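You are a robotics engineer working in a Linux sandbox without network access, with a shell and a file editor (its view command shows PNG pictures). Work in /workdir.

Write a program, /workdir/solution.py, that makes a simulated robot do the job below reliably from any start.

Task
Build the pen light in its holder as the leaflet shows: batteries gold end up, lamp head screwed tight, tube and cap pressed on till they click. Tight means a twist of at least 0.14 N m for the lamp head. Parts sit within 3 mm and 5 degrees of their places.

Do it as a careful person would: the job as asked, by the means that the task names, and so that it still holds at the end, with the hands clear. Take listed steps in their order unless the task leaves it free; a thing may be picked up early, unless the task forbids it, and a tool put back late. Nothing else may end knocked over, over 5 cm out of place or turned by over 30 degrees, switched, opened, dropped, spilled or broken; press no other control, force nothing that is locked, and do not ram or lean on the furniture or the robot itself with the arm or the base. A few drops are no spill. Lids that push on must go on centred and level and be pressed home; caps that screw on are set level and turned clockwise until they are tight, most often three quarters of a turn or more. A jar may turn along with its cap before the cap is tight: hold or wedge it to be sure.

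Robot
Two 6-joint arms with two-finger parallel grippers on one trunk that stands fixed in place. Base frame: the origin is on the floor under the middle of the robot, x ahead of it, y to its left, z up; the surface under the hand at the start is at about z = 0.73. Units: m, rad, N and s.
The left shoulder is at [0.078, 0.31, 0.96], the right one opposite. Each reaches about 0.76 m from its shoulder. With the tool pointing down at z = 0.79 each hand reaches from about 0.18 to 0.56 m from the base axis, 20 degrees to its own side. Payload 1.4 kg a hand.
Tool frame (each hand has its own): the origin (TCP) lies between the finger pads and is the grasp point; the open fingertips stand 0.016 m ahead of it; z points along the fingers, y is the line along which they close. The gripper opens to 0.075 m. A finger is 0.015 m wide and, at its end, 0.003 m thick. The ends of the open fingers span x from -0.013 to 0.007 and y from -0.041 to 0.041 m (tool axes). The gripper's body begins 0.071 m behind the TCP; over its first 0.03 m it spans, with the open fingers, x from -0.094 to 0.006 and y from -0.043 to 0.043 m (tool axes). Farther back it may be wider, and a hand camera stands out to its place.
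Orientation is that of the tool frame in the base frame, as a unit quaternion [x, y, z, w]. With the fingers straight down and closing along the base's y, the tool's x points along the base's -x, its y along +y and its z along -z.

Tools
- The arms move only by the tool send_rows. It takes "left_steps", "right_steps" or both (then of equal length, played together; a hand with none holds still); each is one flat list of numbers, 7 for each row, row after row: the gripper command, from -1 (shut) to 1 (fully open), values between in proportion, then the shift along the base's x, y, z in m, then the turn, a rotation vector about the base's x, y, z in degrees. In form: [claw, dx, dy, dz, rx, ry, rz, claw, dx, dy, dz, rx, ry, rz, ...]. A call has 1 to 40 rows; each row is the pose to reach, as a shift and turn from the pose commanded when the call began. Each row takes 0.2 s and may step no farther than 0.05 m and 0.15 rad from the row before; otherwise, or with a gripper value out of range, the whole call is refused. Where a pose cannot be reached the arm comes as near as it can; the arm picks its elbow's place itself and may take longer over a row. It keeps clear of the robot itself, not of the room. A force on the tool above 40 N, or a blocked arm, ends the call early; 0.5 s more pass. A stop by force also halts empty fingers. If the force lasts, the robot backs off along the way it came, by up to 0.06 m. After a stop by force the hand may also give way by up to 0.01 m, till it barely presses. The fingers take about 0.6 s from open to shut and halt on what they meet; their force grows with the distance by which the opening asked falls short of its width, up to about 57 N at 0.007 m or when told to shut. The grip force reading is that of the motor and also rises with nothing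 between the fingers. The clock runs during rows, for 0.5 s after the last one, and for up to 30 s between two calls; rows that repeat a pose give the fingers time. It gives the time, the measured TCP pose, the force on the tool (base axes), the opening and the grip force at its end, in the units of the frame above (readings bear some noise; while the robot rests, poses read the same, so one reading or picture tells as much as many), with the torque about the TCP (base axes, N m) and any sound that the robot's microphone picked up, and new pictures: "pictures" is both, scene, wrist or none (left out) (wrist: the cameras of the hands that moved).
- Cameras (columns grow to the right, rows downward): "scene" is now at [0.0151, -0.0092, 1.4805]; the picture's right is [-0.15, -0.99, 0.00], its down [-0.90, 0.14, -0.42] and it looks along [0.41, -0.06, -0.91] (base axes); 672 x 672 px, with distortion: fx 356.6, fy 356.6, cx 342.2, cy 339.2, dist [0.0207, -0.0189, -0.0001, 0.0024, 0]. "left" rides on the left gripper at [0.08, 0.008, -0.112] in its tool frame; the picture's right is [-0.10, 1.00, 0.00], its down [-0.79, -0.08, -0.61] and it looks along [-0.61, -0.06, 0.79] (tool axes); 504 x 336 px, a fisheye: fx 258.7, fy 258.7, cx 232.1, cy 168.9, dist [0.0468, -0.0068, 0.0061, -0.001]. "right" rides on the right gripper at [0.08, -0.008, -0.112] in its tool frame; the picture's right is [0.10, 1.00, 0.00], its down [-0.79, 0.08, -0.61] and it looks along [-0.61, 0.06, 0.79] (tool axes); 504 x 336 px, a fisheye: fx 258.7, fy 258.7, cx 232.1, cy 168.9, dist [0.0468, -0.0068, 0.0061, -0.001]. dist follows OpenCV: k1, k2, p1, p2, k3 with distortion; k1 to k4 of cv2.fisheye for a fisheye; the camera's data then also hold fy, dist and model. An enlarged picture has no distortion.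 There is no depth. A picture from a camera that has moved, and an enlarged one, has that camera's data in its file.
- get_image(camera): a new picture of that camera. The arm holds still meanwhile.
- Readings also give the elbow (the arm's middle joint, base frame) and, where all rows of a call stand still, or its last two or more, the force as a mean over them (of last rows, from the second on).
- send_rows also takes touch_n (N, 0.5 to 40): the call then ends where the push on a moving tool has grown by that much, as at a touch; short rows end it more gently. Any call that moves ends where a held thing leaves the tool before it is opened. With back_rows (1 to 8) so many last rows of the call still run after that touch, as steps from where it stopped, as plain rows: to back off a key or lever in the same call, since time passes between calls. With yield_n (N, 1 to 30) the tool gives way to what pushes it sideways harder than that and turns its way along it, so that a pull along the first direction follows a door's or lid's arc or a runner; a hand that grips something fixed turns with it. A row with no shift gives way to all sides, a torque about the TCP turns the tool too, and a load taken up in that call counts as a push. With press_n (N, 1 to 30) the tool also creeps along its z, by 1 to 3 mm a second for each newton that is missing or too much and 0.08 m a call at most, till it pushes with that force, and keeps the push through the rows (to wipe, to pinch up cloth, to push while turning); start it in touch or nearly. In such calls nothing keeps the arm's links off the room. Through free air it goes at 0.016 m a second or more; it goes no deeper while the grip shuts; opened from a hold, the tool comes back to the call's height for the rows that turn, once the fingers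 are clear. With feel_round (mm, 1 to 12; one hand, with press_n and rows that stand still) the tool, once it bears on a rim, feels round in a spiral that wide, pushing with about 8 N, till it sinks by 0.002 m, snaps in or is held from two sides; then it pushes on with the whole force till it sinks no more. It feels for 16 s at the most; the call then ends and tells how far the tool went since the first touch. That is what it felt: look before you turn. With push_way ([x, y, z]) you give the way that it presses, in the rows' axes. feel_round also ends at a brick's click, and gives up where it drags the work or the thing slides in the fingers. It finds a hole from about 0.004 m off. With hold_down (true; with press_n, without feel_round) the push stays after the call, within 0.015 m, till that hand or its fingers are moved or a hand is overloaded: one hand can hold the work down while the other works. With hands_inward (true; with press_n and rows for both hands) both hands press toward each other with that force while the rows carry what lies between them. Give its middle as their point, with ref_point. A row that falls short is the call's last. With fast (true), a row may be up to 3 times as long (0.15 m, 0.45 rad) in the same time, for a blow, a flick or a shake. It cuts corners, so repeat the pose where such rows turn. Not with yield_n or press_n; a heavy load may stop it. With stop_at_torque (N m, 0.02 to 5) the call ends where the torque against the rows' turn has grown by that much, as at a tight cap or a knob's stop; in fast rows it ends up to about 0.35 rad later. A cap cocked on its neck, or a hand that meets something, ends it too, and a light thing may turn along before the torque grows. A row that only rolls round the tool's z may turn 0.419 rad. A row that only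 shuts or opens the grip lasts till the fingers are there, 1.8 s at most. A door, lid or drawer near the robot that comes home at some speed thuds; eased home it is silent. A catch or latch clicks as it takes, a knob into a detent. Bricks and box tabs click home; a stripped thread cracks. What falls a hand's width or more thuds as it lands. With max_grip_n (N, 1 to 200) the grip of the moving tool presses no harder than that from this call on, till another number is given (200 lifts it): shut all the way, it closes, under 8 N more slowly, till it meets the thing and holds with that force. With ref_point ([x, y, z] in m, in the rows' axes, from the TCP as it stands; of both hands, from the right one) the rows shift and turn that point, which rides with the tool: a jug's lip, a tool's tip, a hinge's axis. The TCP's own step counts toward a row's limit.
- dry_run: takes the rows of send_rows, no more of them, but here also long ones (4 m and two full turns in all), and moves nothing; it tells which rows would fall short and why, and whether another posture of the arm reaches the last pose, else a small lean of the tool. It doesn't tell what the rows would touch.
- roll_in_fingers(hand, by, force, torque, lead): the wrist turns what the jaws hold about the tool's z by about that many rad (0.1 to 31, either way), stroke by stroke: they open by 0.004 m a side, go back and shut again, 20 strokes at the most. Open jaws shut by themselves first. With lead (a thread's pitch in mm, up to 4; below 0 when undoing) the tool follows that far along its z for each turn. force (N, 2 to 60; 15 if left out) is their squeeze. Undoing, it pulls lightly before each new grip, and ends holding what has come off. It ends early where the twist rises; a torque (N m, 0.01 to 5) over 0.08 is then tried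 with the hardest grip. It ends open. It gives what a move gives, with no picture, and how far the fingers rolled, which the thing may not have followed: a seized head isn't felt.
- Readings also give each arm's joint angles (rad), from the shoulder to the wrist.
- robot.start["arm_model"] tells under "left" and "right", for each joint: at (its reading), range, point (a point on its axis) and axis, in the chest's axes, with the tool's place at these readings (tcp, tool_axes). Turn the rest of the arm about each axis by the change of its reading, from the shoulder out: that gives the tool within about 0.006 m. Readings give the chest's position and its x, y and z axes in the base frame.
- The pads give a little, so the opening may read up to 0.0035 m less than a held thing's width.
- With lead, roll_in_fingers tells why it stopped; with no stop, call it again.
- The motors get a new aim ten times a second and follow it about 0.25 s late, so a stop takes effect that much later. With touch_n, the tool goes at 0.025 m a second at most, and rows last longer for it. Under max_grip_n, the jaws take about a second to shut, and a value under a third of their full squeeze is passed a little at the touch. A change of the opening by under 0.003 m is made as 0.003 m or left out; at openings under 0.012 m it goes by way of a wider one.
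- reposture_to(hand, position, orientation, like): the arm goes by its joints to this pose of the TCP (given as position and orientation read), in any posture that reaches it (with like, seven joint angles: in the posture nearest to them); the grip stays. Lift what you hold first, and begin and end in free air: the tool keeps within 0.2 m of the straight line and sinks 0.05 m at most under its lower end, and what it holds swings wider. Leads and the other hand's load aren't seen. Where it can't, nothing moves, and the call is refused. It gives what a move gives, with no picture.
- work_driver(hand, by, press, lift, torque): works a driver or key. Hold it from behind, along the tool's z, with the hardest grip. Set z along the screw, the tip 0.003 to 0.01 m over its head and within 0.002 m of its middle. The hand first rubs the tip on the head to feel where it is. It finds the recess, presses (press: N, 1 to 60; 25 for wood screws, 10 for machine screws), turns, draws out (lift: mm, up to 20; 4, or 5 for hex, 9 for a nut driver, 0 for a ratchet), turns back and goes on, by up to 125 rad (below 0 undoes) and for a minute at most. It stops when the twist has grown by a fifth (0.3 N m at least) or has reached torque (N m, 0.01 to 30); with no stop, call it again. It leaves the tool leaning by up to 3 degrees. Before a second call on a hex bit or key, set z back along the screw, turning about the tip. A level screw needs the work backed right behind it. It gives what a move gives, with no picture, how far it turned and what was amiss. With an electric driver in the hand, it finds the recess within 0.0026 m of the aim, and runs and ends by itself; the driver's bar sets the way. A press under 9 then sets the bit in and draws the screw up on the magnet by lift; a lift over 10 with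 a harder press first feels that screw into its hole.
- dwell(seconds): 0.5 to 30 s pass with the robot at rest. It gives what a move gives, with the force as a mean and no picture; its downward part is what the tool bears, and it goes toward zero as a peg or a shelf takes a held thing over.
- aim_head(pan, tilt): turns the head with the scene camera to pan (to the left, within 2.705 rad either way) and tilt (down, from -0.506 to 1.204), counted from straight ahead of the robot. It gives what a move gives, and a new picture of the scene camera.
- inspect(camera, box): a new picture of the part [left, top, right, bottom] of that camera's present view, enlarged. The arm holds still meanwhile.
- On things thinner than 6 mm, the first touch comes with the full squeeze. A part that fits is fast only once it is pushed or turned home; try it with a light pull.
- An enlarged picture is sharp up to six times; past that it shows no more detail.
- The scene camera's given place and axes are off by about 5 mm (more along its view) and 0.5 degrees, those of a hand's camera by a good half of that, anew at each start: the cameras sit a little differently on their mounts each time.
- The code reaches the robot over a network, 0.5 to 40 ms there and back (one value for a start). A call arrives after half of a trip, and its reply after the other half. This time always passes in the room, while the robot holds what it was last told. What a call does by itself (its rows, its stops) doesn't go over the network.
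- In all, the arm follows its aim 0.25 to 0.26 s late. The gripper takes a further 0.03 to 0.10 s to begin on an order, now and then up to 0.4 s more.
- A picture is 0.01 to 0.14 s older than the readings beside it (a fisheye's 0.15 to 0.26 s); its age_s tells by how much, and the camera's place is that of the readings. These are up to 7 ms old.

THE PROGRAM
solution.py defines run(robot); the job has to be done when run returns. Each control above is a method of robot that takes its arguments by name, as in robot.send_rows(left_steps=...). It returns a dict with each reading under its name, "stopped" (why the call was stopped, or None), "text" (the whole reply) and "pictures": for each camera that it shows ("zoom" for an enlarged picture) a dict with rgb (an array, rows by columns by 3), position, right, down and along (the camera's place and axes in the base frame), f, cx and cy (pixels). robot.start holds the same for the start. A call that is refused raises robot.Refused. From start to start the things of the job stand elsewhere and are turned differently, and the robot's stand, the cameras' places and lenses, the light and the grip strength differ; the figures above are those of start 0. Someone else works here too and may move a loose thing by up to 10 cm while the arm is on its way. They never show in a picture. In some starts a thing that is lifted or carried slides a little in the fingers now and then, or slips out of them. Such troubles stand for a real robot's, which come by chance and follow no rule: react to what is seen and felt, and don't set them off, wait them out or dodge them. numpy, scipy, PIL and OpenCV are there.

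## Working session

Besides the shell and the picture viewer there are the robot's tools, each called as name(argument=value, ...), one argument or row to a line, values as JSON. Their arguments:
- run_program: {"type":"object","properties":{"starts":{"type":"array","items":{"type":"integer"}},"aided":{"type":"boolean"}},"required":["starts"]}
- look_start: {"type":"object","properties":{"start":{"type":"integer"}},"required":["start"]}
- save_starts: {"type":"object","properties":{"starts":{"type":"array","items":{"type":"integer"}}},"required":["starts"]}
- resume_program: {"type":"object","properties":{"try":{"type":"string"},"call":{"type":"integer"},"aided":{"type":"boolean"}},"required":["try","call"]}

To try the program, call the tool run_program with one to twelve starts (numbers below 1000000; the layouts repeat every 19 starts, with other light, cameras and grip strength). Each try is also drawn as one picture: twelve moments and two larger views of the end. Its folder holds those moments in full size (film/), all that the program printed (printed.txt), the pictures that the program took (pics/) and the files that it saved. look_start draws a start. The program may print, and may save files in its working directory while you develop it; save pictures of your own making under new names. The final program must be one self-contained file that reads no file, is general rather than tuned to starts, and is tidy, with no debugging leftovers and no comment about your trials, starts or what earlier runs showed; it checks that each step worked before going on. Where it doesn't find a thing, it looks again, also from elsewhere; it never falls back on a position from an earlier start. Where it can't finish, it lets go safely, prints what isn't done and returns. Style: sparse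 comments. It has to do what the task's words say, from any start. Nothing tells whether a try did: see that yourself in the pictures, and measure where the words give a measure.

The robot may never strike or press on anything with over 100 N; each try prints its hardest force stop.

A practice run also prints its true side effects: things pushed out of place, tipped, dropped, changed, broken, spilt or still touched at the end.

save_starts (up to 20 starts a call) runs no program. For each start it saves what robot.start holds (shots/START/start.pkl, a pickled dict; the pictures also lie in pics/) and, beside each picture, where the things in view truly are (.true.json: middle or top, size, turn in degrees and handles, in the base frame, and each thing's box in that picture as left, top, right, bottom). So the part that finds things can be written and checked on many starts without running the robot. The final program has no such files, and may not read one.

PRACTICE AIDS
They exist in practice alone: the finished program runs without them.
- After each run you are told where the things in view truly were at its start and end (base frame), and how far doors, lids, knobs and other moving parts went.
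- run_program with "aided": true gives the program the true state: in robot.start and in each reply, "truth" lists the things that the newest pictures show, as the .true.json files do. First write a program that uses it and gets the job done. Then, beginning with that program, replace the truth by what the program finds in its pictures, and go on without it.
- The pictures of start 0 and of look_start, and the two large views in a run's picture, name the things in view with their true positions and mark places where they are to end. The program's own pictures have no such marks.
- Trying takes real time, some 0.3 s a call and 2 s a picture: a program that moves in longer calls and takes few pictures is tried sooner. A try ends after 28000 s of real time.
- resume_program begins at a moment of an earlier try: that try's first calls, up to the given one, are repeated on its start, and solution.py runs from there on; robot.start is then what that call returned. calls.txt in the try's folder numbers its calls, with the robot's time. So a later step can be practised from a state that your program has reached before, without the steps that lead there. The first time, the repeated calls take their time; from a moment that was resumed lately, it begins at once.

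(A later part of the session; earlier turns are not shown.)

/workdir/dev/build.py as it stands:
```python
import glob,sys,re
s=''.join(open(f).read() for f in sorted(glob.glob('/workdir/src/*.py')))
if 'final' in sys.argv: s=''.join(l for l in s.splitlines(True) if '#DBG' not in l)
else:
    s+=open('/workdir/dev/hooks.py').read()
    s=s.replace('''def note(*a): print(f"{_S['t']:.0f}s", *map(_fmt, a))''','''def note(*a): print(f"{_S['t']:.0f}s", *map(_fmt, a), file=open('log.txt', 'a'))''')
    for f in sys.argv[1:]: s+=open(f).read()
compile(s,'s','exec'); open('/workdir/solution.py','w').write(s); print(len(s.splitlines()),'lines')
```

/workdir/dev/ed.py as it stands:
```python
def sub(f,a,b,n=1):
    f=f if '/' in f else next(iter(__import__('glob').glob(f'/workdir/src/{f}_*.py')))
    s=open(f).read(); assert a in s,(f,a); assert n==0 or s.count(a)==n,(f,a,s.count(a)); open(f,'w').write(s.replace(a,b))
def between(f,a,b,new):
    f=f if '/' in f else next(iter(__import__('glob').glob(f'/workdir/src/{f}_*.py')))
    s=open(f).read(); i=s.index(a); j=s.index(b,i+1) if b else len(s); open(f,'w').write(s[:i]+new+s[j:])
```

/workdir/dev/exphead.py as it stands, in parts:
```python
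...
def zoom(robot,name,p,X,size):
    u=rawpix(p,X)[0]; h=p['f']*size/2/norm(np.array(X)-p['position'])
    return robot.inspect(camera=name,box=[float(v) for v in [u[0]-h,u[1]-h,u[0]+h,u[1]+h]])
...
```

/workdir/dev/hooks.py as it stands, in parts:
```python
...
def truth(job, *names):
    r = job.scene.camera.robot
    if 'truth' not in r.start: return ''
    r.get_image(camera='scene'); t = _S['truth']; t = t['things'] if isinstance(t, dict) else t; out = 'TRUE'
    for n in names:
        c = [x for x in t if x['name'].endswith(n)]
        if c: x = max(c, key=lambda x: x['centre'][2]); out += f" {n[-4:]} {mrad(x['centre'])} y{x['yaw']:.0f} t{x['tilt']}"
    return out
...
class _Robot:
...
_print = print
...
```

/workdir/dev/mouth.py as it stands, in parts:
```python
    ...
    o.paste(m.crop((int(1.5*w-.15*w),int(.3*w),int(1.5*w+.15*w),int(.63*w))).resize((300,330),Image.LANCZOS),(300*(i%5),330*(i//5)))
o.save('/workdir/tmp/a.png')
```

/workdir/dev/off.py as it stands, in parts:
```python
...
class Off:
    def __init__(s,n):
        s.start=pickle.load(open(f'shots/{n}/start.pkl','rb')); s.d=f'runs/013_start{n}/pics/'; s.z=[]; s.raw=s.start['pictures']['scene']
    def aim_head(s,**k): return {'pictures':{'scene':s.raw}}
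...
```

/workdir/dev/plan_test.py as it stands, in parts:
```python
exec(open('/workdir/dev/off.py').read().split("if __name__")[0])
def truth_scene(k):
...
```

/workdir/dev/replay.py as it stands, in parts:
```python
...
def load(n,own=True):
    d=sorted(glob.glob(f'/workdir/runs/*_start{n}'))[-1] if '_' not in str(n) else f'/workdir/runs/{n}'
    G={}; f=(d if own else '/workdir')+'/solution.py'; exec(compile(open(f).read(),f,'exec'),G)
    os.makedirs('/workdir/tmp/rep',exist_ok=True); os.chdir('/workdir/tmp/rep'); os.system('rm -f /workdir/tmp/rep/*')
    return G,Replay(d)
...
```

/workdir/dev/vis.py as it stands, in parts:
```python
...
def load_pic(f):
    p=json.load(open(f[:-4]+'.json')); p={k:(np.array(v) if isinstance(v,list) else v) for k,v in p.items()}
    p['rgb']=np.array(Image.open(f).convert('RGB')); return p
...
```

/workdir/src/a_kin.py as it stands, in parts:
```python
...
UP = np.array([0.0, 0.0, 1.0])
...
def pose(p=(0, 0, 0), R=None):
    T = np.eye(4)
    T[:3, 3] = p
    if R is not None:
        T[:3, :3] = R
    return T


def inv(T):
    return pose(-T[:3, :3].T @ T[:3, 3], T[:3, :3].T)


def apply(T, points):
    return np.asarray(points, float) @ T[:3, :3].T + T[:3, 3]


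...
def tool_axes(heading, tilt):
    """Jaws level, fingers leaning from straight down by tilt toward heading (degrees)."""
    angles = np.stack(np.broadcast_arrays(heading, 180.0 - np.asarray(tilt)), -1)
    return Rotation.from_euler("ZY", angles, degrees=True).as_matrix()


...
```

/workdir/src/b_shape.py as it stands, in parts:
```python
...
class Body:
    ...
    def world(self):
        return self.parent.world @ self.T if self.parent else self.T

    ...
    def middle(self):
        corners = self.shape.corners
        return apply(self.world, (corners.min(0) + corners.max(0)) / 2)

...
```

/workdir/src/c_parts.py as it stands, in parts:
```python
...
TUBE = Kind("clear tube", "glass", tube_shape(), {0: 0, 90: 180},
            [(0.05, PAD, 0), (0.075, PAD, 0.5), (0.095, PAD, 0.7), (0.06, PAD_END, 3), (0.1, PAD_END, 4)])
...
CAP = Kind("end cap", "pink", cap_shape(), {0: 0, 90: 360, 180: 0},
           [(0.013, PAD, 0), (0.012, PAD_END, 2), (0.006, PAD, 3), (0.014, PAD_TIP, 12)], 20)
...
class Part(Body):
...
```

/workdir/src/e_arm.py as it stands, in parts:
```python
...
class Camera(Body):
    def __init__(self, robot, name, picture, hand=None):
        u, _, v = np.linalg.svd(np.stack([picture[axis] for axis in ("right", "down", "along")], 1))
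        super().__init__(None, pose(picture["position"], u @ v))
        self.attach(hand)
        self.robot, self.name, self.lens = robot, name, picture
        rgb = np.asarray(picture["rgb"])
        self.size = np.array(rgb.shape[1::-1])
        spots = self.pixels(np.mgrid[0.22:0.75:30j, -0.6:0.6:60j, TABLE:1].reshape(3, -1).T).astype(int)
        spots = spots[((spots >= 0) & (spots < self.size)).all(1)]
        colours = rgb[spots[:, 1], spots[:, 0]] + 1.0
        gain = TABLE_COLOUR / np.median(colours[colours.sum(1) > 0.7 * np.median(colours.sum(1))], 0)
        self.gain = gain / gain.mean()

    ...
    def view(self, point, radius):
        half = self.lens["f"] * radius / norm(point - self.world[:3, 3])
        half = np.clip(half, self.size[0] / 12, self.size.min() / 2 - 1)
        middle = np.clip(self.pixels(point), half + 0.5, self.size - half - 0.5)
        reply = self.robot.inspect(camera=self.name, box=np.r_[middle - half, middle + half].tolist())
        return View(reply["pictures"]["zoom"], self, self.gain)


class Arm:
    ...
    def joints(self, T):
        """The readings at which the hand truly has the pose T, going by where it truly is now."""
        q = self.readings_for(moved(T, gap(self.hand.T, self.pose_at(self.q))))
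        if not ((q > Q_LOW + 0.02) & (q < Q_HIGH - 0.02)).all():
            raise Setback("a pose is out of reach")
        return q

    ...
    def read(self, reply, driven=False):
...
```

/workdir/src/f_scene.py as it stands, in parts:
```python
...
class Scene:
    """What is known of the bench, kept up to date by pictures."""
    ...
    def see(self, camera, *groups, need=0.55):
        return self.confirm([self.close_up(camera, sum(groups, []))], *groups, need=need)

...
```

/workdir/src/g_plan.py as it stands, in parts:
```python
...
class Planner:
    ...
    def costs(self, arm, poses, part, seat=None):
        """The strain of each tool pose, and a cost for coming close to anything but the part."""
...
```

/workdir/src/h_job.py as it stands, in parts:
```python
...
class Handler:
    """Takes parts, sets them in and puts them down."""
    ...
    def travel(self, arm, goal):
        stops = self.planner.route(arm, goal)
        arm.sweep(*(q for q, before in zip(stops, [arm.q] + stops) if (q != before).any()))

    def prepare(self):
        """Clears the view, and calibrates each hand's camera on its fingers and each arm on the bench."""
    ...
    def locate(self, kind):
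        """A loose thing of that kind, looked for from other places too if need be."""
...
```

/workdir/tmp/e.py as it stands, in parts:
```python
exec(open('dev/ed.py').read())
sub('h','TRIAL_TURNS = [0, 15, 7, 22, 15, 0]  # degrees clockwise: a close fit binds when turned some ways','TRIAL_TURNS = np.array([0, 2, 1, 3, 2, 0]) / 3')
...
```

```bash
cd /workdir && cat > dev/exp16.py <<'EOF'

def run(robot):
    robot=_Robot(robot); H=Handler(Scene(robot)); S=H.scene; H.prepare(); t=H.locate(TUBE); _print(truth(H,'tube'))
    arm=S.arms[int(t.middle[1]<0)]; ax=t.world[:3,2]; n=0
    for tilt,dist in ((0,.03),):
        for end in (0,1):
            p=apply(t.world,[0,0,end*.112]); out=ax*(2*end-1); _print('end',end,round(np.degrees(np.arctan2(out[1],out[0]))))
            for el in (90,55,30,125):
                eye=p+.15*(np.cos(np.radians(el))*out+np.sin(np.radians(el))*UP)*(1.7 if el==30 else 1.15)
                best=None
                for h in range(-100,101,10):
                    for tl in range(-30,100,10):
                        R=tool_axes(h,tl); T=pose(eye-R@arm.camera.T[:3,3],R); c=T@arm.camera.T
                        loc=apply(inv(c),p); cost=H.planner.costs(arm,T[None],S.camera and Part(CAP,pose()))[0]+5*(loc[0]/loc[2])**2+5*(loc[1]/loc[2]+.25)**2 if loc[2]>0 else np.inf
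                        if not best or cost<best[0]: best=cost,T
                if best[0]>30: _print('skip',el); continue
                H.travel(arm,arm.joints(best[1])); S.see(arm.camera,[t]); p=apply(t.world,[0,0,end*.112])
                v=arm.camera.view(p,.032); _Image.fromarray(np.clip(v.rgb,0,255).astype(np.uint8)).save(f'e{end}_{el}.png')
EOF
python3 dev/build.py dev/exp16.py; mkdir -p dev/pics8; ls runs/049_start8/pics | head -24 | paste -s
```

```text
1747 lines
000_left.json	000_left.png	000_right.json	000_right.png	000_scene.json	000_scene.png	001_scene.json	001_scene.png	002_zoom.json	002_zoom.png	005_zoom.json	005_zoom.png	008_zoom.json	008_zoom.png	009_zoom.json	009_zoom.png	010_zoom.json	010_zoom.png	011_zoom.json	011_zoom.png	012_zoom.json	012_zoom.png	013_zoom.json	013_zoom.png
```

run_program(
  starts=[8],
  aided=true,
)

```text
start 8: the program ran to its end; ended at 82 s after 50 calls; force stops 0; side effects: none; picture: runs/050_start8/film.png
truly, at the start (base frame, m): slim battery middle [0.399, 0.156, 0.757], turned -52.0 degrees; slim battery middle [0.423, 0.125, 0.757], turned -52.0 degrees; slim battery middle [0.448, 0.093, 0.757], turned -52.0 degrees; pink liner middle [0.685, -0.092, 0.78], turned 57.0 degrees; lamp head middle [0.623, -0.203, 0.748], turned 30.0 degrees; clear tube middle [0.483, -0.172, 0.747], turned 175.0 degrees; end cap middle [0.413, -0.019, 0.739], turned 171.0 degrees; battery block middle [0.423, 0.125, 0.739], turned -52.0 degrees; blue liner middle [0.49, -0.28, 0.79], turned -90.0 degrees; pen light grip middle [0.535, -0.05, 0.777], turned -90.0 degrees; peg block middle [0.535, -0.28, 0.744], turned -90.0 degrees; small parcel middle [0.555, 0.42, 0.76], turned -6.0 degrees
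truly, at the end (base frame, m): slim battery middle [0.399, 0.156, 0.757], turned -52.0 degrees; slim battery middle [0.423, 0.125, 0.757], turned -52.0 degrees; slim battery middle [0.448, 0.093, 0.757], turned -52.0 degrees; pink liner middle [0.685, -0.092, 0.78], turned 57.0 degrees; lamp head middle [0.623, -0.203, 0.748], turned 30.0 degrees; clear tube middle [0.483, -0.172, 0.747], turned 175.0 degrees; end cap middle [0.413, -0.019, 0.739], turned 171.0 degrees; blue liner middle [0.49, -0.28, 0.79], turned -90.0 degrees; peg block middle [0.535, -0.28, 0.744], turned -90.0 degrees; pen light grip middle [0.535, -0.05, 0.777], turned -90.0 degrees; small parcel middle [0.575, -0.53, 0.76], turned 7.0 degrees; small parcel middle [0.555, 0.42, 0.76], turned -6.0 degrees; small parcel middle [0.785, -0.5, 0.76], turned -96.0 degrees; battery block middle [0.423, 0.125, 0.739], turned -52.0 degrees; leaflet middle [0.913, -0.105, 0.863], turned -88.0 degrees
TRUE tube [483, -172, 747] y175 t90
end 0 86
skip 30
end 1 -94
```

```bash
cd /workdir && cp runs/049_start8/pics/001_scene.* dev/pics8/; python3 - <<'EOF'
from PIL import Image
import json,glob,shutil
n=0
for f in sorted(glob.glob('runs/049_start8/pics/*zoom.json'))[:12]:
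    if json.load(open(f))['position'][2]>1.4: shutil.copy(f,'dev/pics8'); shutil.copy(f[:-4]+'png','dev/pics8')
o=Image.new('RGB',(3*420,840))
for e in (0,1):
    for i,el in enumerate((90,55,125)):
        o.paste(Image.open(f'runs/050_start8/e{e}_{el}.png').resize((420,420),Image.LANCZOS),(420*i,420*e))
o.save('tmp/a.png')
exec(open('dev/ed.py').read())
sub('dev/off.py',"s.d=f'runs/013_start{n}/pics/'; s.z=[]; s.raw=s.start['pictures']['scene']","s.d='dev/pics8/'; s.z=[load_pic(f) for f in sorted(glob.glob(s.d+'*zoom.png'))]; s.raw=load_pic(s.d+'001_scene.png')")
sub('dev/off.py','else 4]','else 9]')
EOF
```

```text
(no output)
```

View /workdir/tmp/a.png

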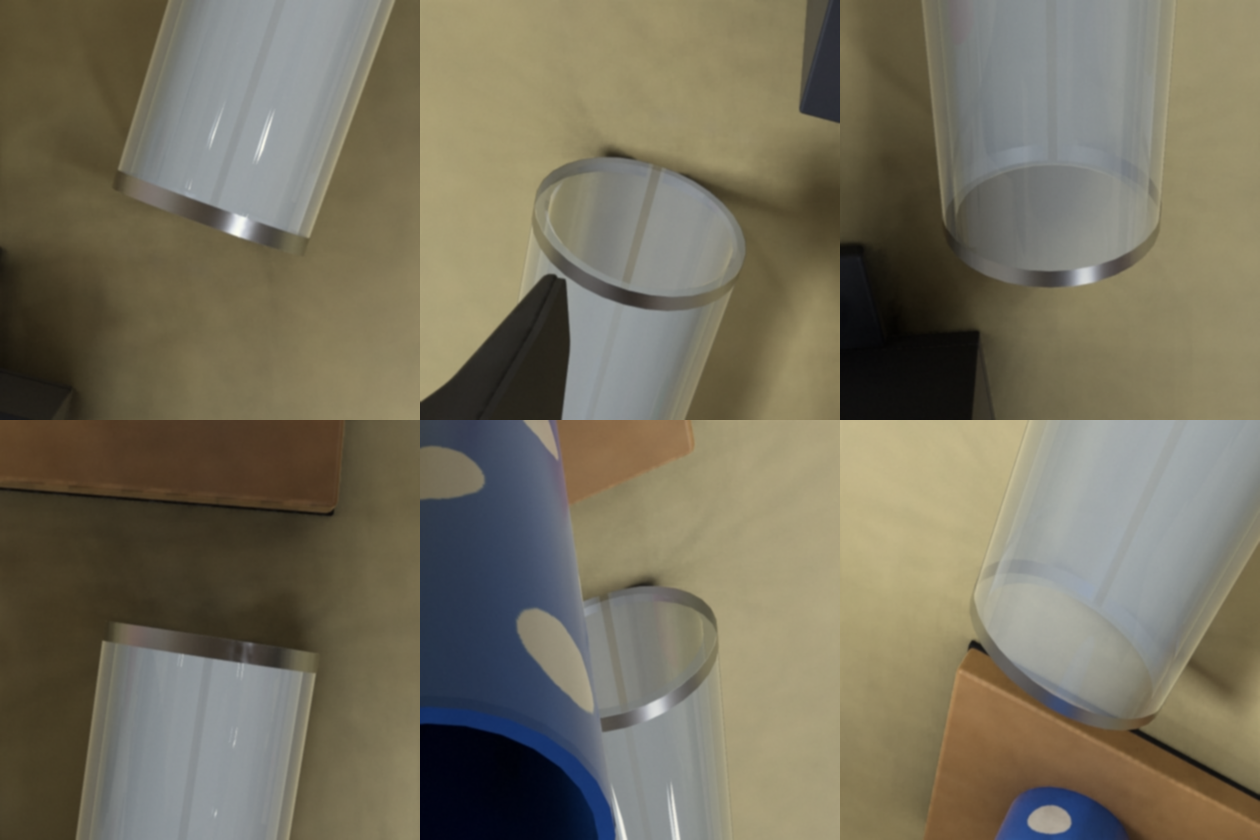

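```bash
cd /workdir; ls; wc -l src/*.py; ls runs | tail -20; df -h . | tail -1
```

```text
dev
log.txt
pics
runs
shots
solution.py
src
start0
tmp
  127 src/a_kin.py
  141 src/b_shape.py
  110 src/c_parts.py
  254 src/d_vision.py
  266 src/e_arm.py
  246 src/f_scene.py
  158 src/g_plan.py
  347 src/h_job.py
 1649 total
031_start2
032_start14
033_start2
034_start1
035_start14
036_start7
037_start5
038_start0
039_start5
040_start5
041_start5
042_start5
043_start5
044_start0
045_start5
046_start5
047_start5
048_start5
049_start8
050_start8
/dev/vda        252G  2.4G   79G   3% /
```

```bash
cd /workdir; cat src/h_job.py
```

```text
# ---------------------------------------------------------------- handling parts

ENTERED = 0.003
TRIAL_TURNS = np.array([0, 2, 1, 3, 2, 0]) / 3
TRIAL_SHIFTS = [*np.zeros((3, 3)), *ring(0.0005, 0, count=3)]


def leaning(arm, T, degrees):
    """The pose leant toward the arm."""
    inward = unit((SHOULDER[arm.side] - T[:3, 3]) * [1, 1, 0])
    return moved(T, np.r_[0, 0, 0, np.radians(degrees) * np.cross(UP, inward)])


class Seat(namedtuple("Seat", "base mouth depth home turn")):
    """mouth: the part's pose in its base as it starts in; depth: how far the hand sets it in; home: where it ends.

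    turn: by up to how many degrees it is turned between tries, as a close fit binds in some places."""

    def approach(self, arm):
        """The motions from where the part is set to where it hovers, upright and leaning."""
        mouth = self.base.world @ self.mouth
        return raised(np.array([mouth, leaning(arm, mouth, 10)]), 0.025) @ inv(raised(mouth, -self.depth))


class Handler:
    """Takes parts, sets them in and puts them down."""

    def __init__(self, scene):
        self.scene, self.planner = scene, Planner(scene)

    def lookout(self, arm, ahead=0.29, aside=0.385, tilt=45):
        """Joints at which the hand's camera faces the holder; by default, from out of the way."""
        holder = self.scene.loose(HOLDER)
        place = np.array([ahead, np.sign(SHOULDER[arm.side][1]) * aside, 0.99])
        way = (holder.middle if holder else BENCH_MIDDLE) - place
        return joints_for(arm.side, pose(place, tool_axes(np.degrees(np.arctan2(way[1], way[0])), tilt))) - arm.offset

    def travel(self, arm, goal):
        stops = self.planner.route(arm, goal)
        arm.sweep(*(q for q, before in zip(stops, [arm.q] + stops) if (q != before).any()))

    def prepare(self):
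        """Clears the view, and calibrates each hand's camera on its fingers and each arm on the bench."""
        scene = self.scene
        for arm in scene.arms:
            scene.confirm([arm.camera.view(apply(arm.hand.T, [0, 0, -0.015]), 0.07)], arm.fingers, need=0.3)
            arm.move(self.lookout(arm))
        holder = self.locate(HOLDER)
        for arm in scene.arms:
            scene.confirm([arm.camera.view(holder.middle, 0.2)], list(scene.things))
        return holder

    def locate(self, kind):
        """A loose thing of that kind, looked for from other places too if need be."""
        scene = self.scene
        scene.take_stock()
        for arm, aside in [(arm, aside) for aside in (0.24, 0.42) for arm in scene.arms]:
            if not scene.loose(kind):
                self.travel(arm, self.lookout(arm, 0.42, aside, 10))
                scene.search(Survey(arm.camera.view(apply(arm.camera.world, UP), 1)))
                self.travel(arm, self.lookout(arm))
        if not scene.loose(kind):
            raise Setback(f"no {kind.name} is to be seen")
        return scene.loose(kind)

    def reach(self, part, plan):
        """Brings the open fingers round the part. Gives the pose that the hand was aimed at."""
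        scene, arm = self.scene, plan.arm
        grasp = inv(part.world) @ plan.start @ plan.grasp
        arm.set_jaws(wide_enough(part.kind))
        self.travel(arm, arm.joints(raised(part.world @ grasp, HOVER)))
        landmarks = scene.family(part.parent) if part.kind is BATTERY and part.parent else part.lineage()[:2]
        if not scene.see(arm.camera, landmarks):
            raise Setback(f"the {part.kind.name} is not where it was")
        arm.glide(raised(part.world @ grasp, 0.025))
        arm.glide(arm.over(part.world @ grasp, 0.007))
        if not scene.see(arm.camera, [part]):
            raise Setback(f"the {part.kind.name} is not between the fingers")
        goal = part.world @ grasp
        arm.trim(goal, PAD, 0.0012)
        arm.lower(apply(arm.hand.T, PAD)[2] - apply(goal, PAD)[2])
        note("grasp error", gap(arm.hand.T, goal))  #DBG
        if norm(apply(arm.hand.T, PAD) - apply(goal, PAD)) > 0.006:
            raise Setback(f"the fingers don't get round the {part.kind.name}")
        return goal

    def take(self, part, plan):
        scene, arm = self.scene, plan.arm
        goal = self.reach(part, plan)
        arm.set_jaws(0, part.kind.squeeze)
        note("width", arm.width)  #DBG
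        if not part.kind.radius < arm.width < 2 * part.kind.radius + 0.003:
            raise Setback(f"the fingers missed the {part.kind.name}")
        in_hand = inv(plan.grasp)
        part.T = moved(in_hand, gap(in_hand, inv(arm.hand.T) @ goal @ in_hand) * [1, 0, 1, 0, 1, 0])
        part.parent, arm.held, arm.snapped = arm.hand, part, False
        scene.belief.reset(part, IN_HAND)
        arm.glide(raised(arm.hand.T, HOVER))
        self.check_hold(arm)
        note("in hand", gap(in_hand, part.T))  #DBG

    def check_hold(self, arm):
        scene, part = self.scene, arm.held
        view = scene.close_up(arm.camera, [part], 0.02)
        for doubt in (0.25, 25):
            scene.belief.loosen(part, doubt * IN_HAND)
            if scene.confirm([view], [part]):
                return
        raise Setback(f"the {part.kind.name} has shifted in the fingers")

    def put_down(self, arm, T):
        part = arm.held
        self.travel(arm, arm.joints(raised(T @ inv(part.T), HOVER)))
        with suppress(Setback):
            self.check_hold(arm)
        goal = T @ inv(part.T)
        arm.glide(arm.over(goal, 0.009))
        arm.trim(goal, PAD, 0.005)
        arm.lower(arm.hand.T[2, 3] - goal[2, 3] - 0.004)
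        arm.lower(arm.hand.T[2, 3] - goal[2, 3] + 0.002, force=1.5)
        arm.held = None
        part.attach(None)

    def withdraw(self):
        """Puts down what is still held, lets go, and takes the hands out of the way."""
        for arm in self.scene.arms:
            if arm.held:
                self.lift(arm)
            if arm.held:
                self.put_down(arm, self.planner.berth_for_held(arm))
            if arm.opening == 0:
                arm.relax()
                arm.set_jaws(arm.width + 0.021)
            if norm(arm.q - self.lookout(arm)) > 0.3:
                self.lift(arm)
                self.travel(arm, self.lookout(arm))

    def lift(self, arm):
        with suppress(Setback):
            arm.glide(raised(arm.hand.T, HOVER))

    def fetch(self, part, seat):
        """Takes the part in a hold that suits the seat, if need be by way of the table. Gives the plan."""
        scene = self.scene
        for count in range(4):
            goals = raised(seat.base.world @ seat.mouth, -seat.depth) @ SPINS
            plan = self.planner.carry(part, part.world, goals, seat, seat.turn)
            bother = 3 * (count + 1)
            detour = self.planner.detour(part, goals, seat) if plan.cost > bother + 1 else Plan()
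            note("PLAN", part.kind.name, *[f"{p.arm.side} {p.cost:.1f} {np.degrees(np.arctan2(p.grasp[0, 2], -p.grasp[2, 2])):.0f} {mrad(p.goal[:3, 3])}" if p.arm else "-" for p in (plan, detour)])  #DBG
            if detour.cost + bother >= plan.cost:
                break
            self.take(part, detour)
            self.put_down(detour.arm, detour.goal)
            self.withdraw()
            scene.forget(part)
            part, plan = self.locate(part.kind), Plan()
        if not plan.arm:
            raise Setback(f"the {part.kind.name} can't be reached")
        self.take(part, plan)
        return plan

    def watch(self, arm, base, mouth):
        """Looks at the held part and its base from both hands. Gives the part's pose at the mouth."""
        scene, part = self.scene, arm.held
        cameras = sorted((each.camera for each in scene.arms), key=lambda camera: camera is not arm.camera)
        views = [camera.view(apply(base.world, mouth[:3, 3]), 0.055 + part.kind.height / 2) for camera in cameras]
        for _ in range(2):
            if any(scene.confirm(some, [part], base.lineage()[:2]) for some in (views, views[:1], views[1:])):
                return inv(base.world @ mouth) @ part.world
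            self.check_hold(arm)
        raise Setback(f"the {base.kind.name} is not seen under the {part.kind.name}")

    def set_in(self, part, seat):
        """Fetches the part and sets it into its seat. Gives the arm, its fingers still shut, and the part."""
        plan = self.fetch(part, seat)
        arm, part, base = plan.arm, plan.arm.held, seat.base
        centred = pose(seat.mouth[:3, 3], base.world[:3, :3].T @ plan.goal[:3, :3])
        for turn, shift in zip(TRIAL_TURNS, TRIAL_SHIFTS):
            mouth = moved(centred @ spin(-turn * seat.turn), shift)
            self.line_up(arm, base, mouth)
            arm.lower((part.world - base.world @ mouth)[2, 3] + 0.006, force=1.5)
            depth = self.depth_in(arm, base, mouth)
            for _ in range(2):
                if ENTERED < depth < seat.depth - 0.009:
                    arm.slide(base.world @ raised(mouth, -seat.depth) @ inv(part.T))
                    depth = self.depth_in(arm, base, mouth)
            if depth > np.clip(seat.depth - 0.009, ENTERED, 0.01):
                arm.held = None
                part.attach(base)
                return arm, part
            self.peel_off(arm, base, mouth, depth)
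        raise Setback(f"the {part.kind.name} doesn't go in")

    def peel_off(self, arm, base, mouth, depth):
        """Tips the held part off the mouth: where it binds, a straight lift would take the pen along."""
        part = arm.held
        for degrees in (10, 6):
            arm.slide(raised(leaning(arm, part.world, degrees), max(depth, 0) + 0.004) @ inv(part.T))
            depth = self.depth_in(arm, base, mouth)
            if depth < -0.002 or part.world[:3, 2] @ base.world[:3, 2] < np.cos(np.radians(4)):
                break
        arm.glide(raised(arm.hand.T, 0.012))

    def line_up(self, arm, base, mouth):
        """Brings the held part just over its pose at the mouth."""
        part = arm.held
        self.travel(arm, arm.joints(arm.over(base.world @ mouth @ inv(part.T), 0.025)))
        self.scene.belief.loosen(part, IN_HAND / 4)
        for within in np.linspace(0.0004, 0.0008, 7):
            self.watch(arm, base, mouth)
            if arm.trim(base.world @ mouth @ inv(part.T), part.T[:3, 3], within):
                break
        arm.lower((part.world - base.world @ mouth)[2, 3] - 0.003)

    def depth_in(self, arm, base, mouth):
        """How deep the held part is seen to be in the mouth; 0 if it is beside it."""
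        belief = self.scene.belief
        belief.loosen(arm.hand, SLACK)
        belief.loosen(arm.held, IN_HAND / 4)
        belief.loosen(base.lineage()[-2], IN_HOLDER)
        T = self.watch(arm, base, mouth)
        crossing = T[:3, 3] - T[:3, 2] * T[2, 3] / T[2, 2]
        note("depth", -T[2, 3], crossing, T[:2, 2] / 1000 * 57.3)  #DBG
        return -T[2, 3] * (norm(crossing) < 0.004)


# ---------------------------------------------------------------- the job

STROKE, THREAD_PITCH = 78, 0.002
RUNNING_TORQUE, TIGHT_TORQUE = 0.15, 0.3


def twist(arm, centre, degrees, step, squeeze, limit):
    """Turns clockwise, bearing down lightly. True if the torque has grown by the limit."""
    arm.set_jaws(0, squeeze)
    try:
        arm.turn(centre, -degrees, step, force=3, stop_at_torque=limit)
        return arm.reply[arm.side + "_ft_torque"][2] > limit + 0.03
    except Resistance:
        return True
    finally:
        note("twist", squeeze, arm.reply[arm.side + "_ft_torque"][2] + 1e-3 and f"{arm.reply[arm.side + '_ft_torque'][2]:.2f}", arm.width, apply(arm.hand.T, PAD) - centre)  #DBG
        arm.relax()


def screw(handler, seat, part, arm):
    if arm:
        handler.withdraw()
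    axis = seat.base.world @ seat.mouth
    home = raised(axis, -seat.home)
    part.T = raised(seat.mouth, min(part.T[2, 3], -seat.depth))
    handler.scene.belief.reset(part, spread([0.5, 0.5, 2], [1, 1, 0]))
    plan = handler.planner.carry(part, home, home @ SPINS, sweep=STROKE)
    if not plan.arm:
        raise Setback(f"there is no room to turn the {part.kind.name}")
    arm, centre = plan.arm, axis[:3, 3]
    start = handler.reach(part, plan._replace(start=part.world @ inv(home) @ plan.goal))
    snug = False
    for _ in range(22):
        if snug and any(twist(arm, centre, degrees, 0.5, 35, TIGHT_TORQUE) for degrees in range(2, 9)):
            return
        snug = not snug and twist(arm, centre, STROKE, 2.5, 20, RUNNING_TORQUE)
        sink = np.clip(part.T[2, 3] + seat.home, 0, THREAD_PITCH * STROKE / 360)
        part.T, start = raised(part.T, -sink), raised(start, -sink)
        arm.set_jaws(wide_enough(part.kind))
        arm.turn(centre, np.degrees(gap(arm.hand.T, start)[5]) + 3, 4)
        arm.glide(start)
    raise Setback(f"the {part.kind.name} doesn't come tight")


def press(handler, seat, part, arm):
    if not arm:
        plan = handler.planner.carry(part, part.world, part.world @ SPINS)
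        if not plan.arm:
            raise Setback(f"there is no room to press the {part.kind.name}")
        handler.reach(part, plan._replace(start=plan.goal))
        arm, plan.arm.snapped = plan.arm, False
    arm.set_jaws(0, 40)
    end = part.world[:3, 3]
    way = max(part.T[2, 3] - seat.mouth[2, 3] + seat.home, 0)
    start = arm.q + arm.sag
    start[1] += arm.friction[1] - way / arm.rates(end)[2, 1]
    lean = 1.12 * arm.lean(arm.q, apply(inv(arm.hand.T), end), 1)  # the links give a little too
    for force in range(12, 37, 6):
        ramp = np.arange(0, force + 1, 2)
        arm.play(start + np.outer([*ramp, force, *ramp[::-1]], lean))
        note("pressed", force, apply(arm.hand.T, PAD) - end)  #DBG
        if arm.snapped:
            return
    raise Setback(f"the {part.kind.name} doesn't click")


def install(handler, kind, seat, fasten=None):
    """Sets a part in and fastens it. After a setback it goes on from what is seen."""
    scene, home = handler.scene, raised(seat.mouth, -seat.home)
    built, part, fast = scene.family(seat.base.lineage()[-1]), None, not fasten
    within = 0.005 if fasten is press else 0.003  # a click tells the depth better than a picture
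    for _ in range(7):
        try:
            arm = None
            if not part or part.T[2, 3] > seat.mouth[2, 3] - ENTERED:
                arm, part = handler.set_in(part or handler.locate(kind), seat)
            if fasten:
                fasten(handler, seat, part, arm)
            part.T, fast = home, True
        except Setback as setback:
            print(f"Looking again: {setback}.")
        with suppress(Setback):
            handler.withdraw()
        handler.withdraw()
        handled = [thing for thing in scene.things if thing.kind is kind and thing not in built]
        for thing in handled:
            scene.forget(thing.lineage()[-1] if thing.loose else thing)
        part = None if all(thing.loose for thing in handled) else scene.seated(kind, seat.base, home)
        if part and fast and norm(gap(home, part.T)[:3]) < within and part.T[2, 2] > np.cos(np.radians(5)):
            part.T = home
            scene.belief.reset(part, spread(0.3, [0.4, 0.4, 0]))
            return part
    raise Setback(f"the {kind.name} could not be fitted")


def run(robot):
    handler = Handler(Scene(robot))
    to_do = [BATTERY] * len(CHAMBERS) + [HEAD, TUBE, LINER, CAP]

    def step(base, mouth, depth, home, fasten=None, turn=0):
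        part = install(handler, to_do[0], Seat(base, mouth, depth, home, turn), fasten)
        note(truth(handler, "tube", "liner", "cap"))  #DBG
        to_do.pop(0)
        return part

    try:
        grip = handler.scene.family(handler.prepare())[1]
        for chamber in CHAMBERS:
            step(grip, chamber, 0.019, 0.04)
        head = step(grip, pose(), 0.006, 0.012, screw)
        tube = step(head, pose(0.0315 * UP), 0.007, 0.0075, press)
        step(tube, pose(TUBE.height * UP), 0.07, 0.104, turn=22)
        step(tube, pose(TUBE.height * UP), 0.011, 0.012, press, turn=22)
        print("The pen light is built.")
    except Setback as setback:
        with suppress(Setback):
            handler.withdraw()
        print(f"Stopped: {setback}. Not fitted: {', '.join(kind.name for kind in to_do)}.")
```

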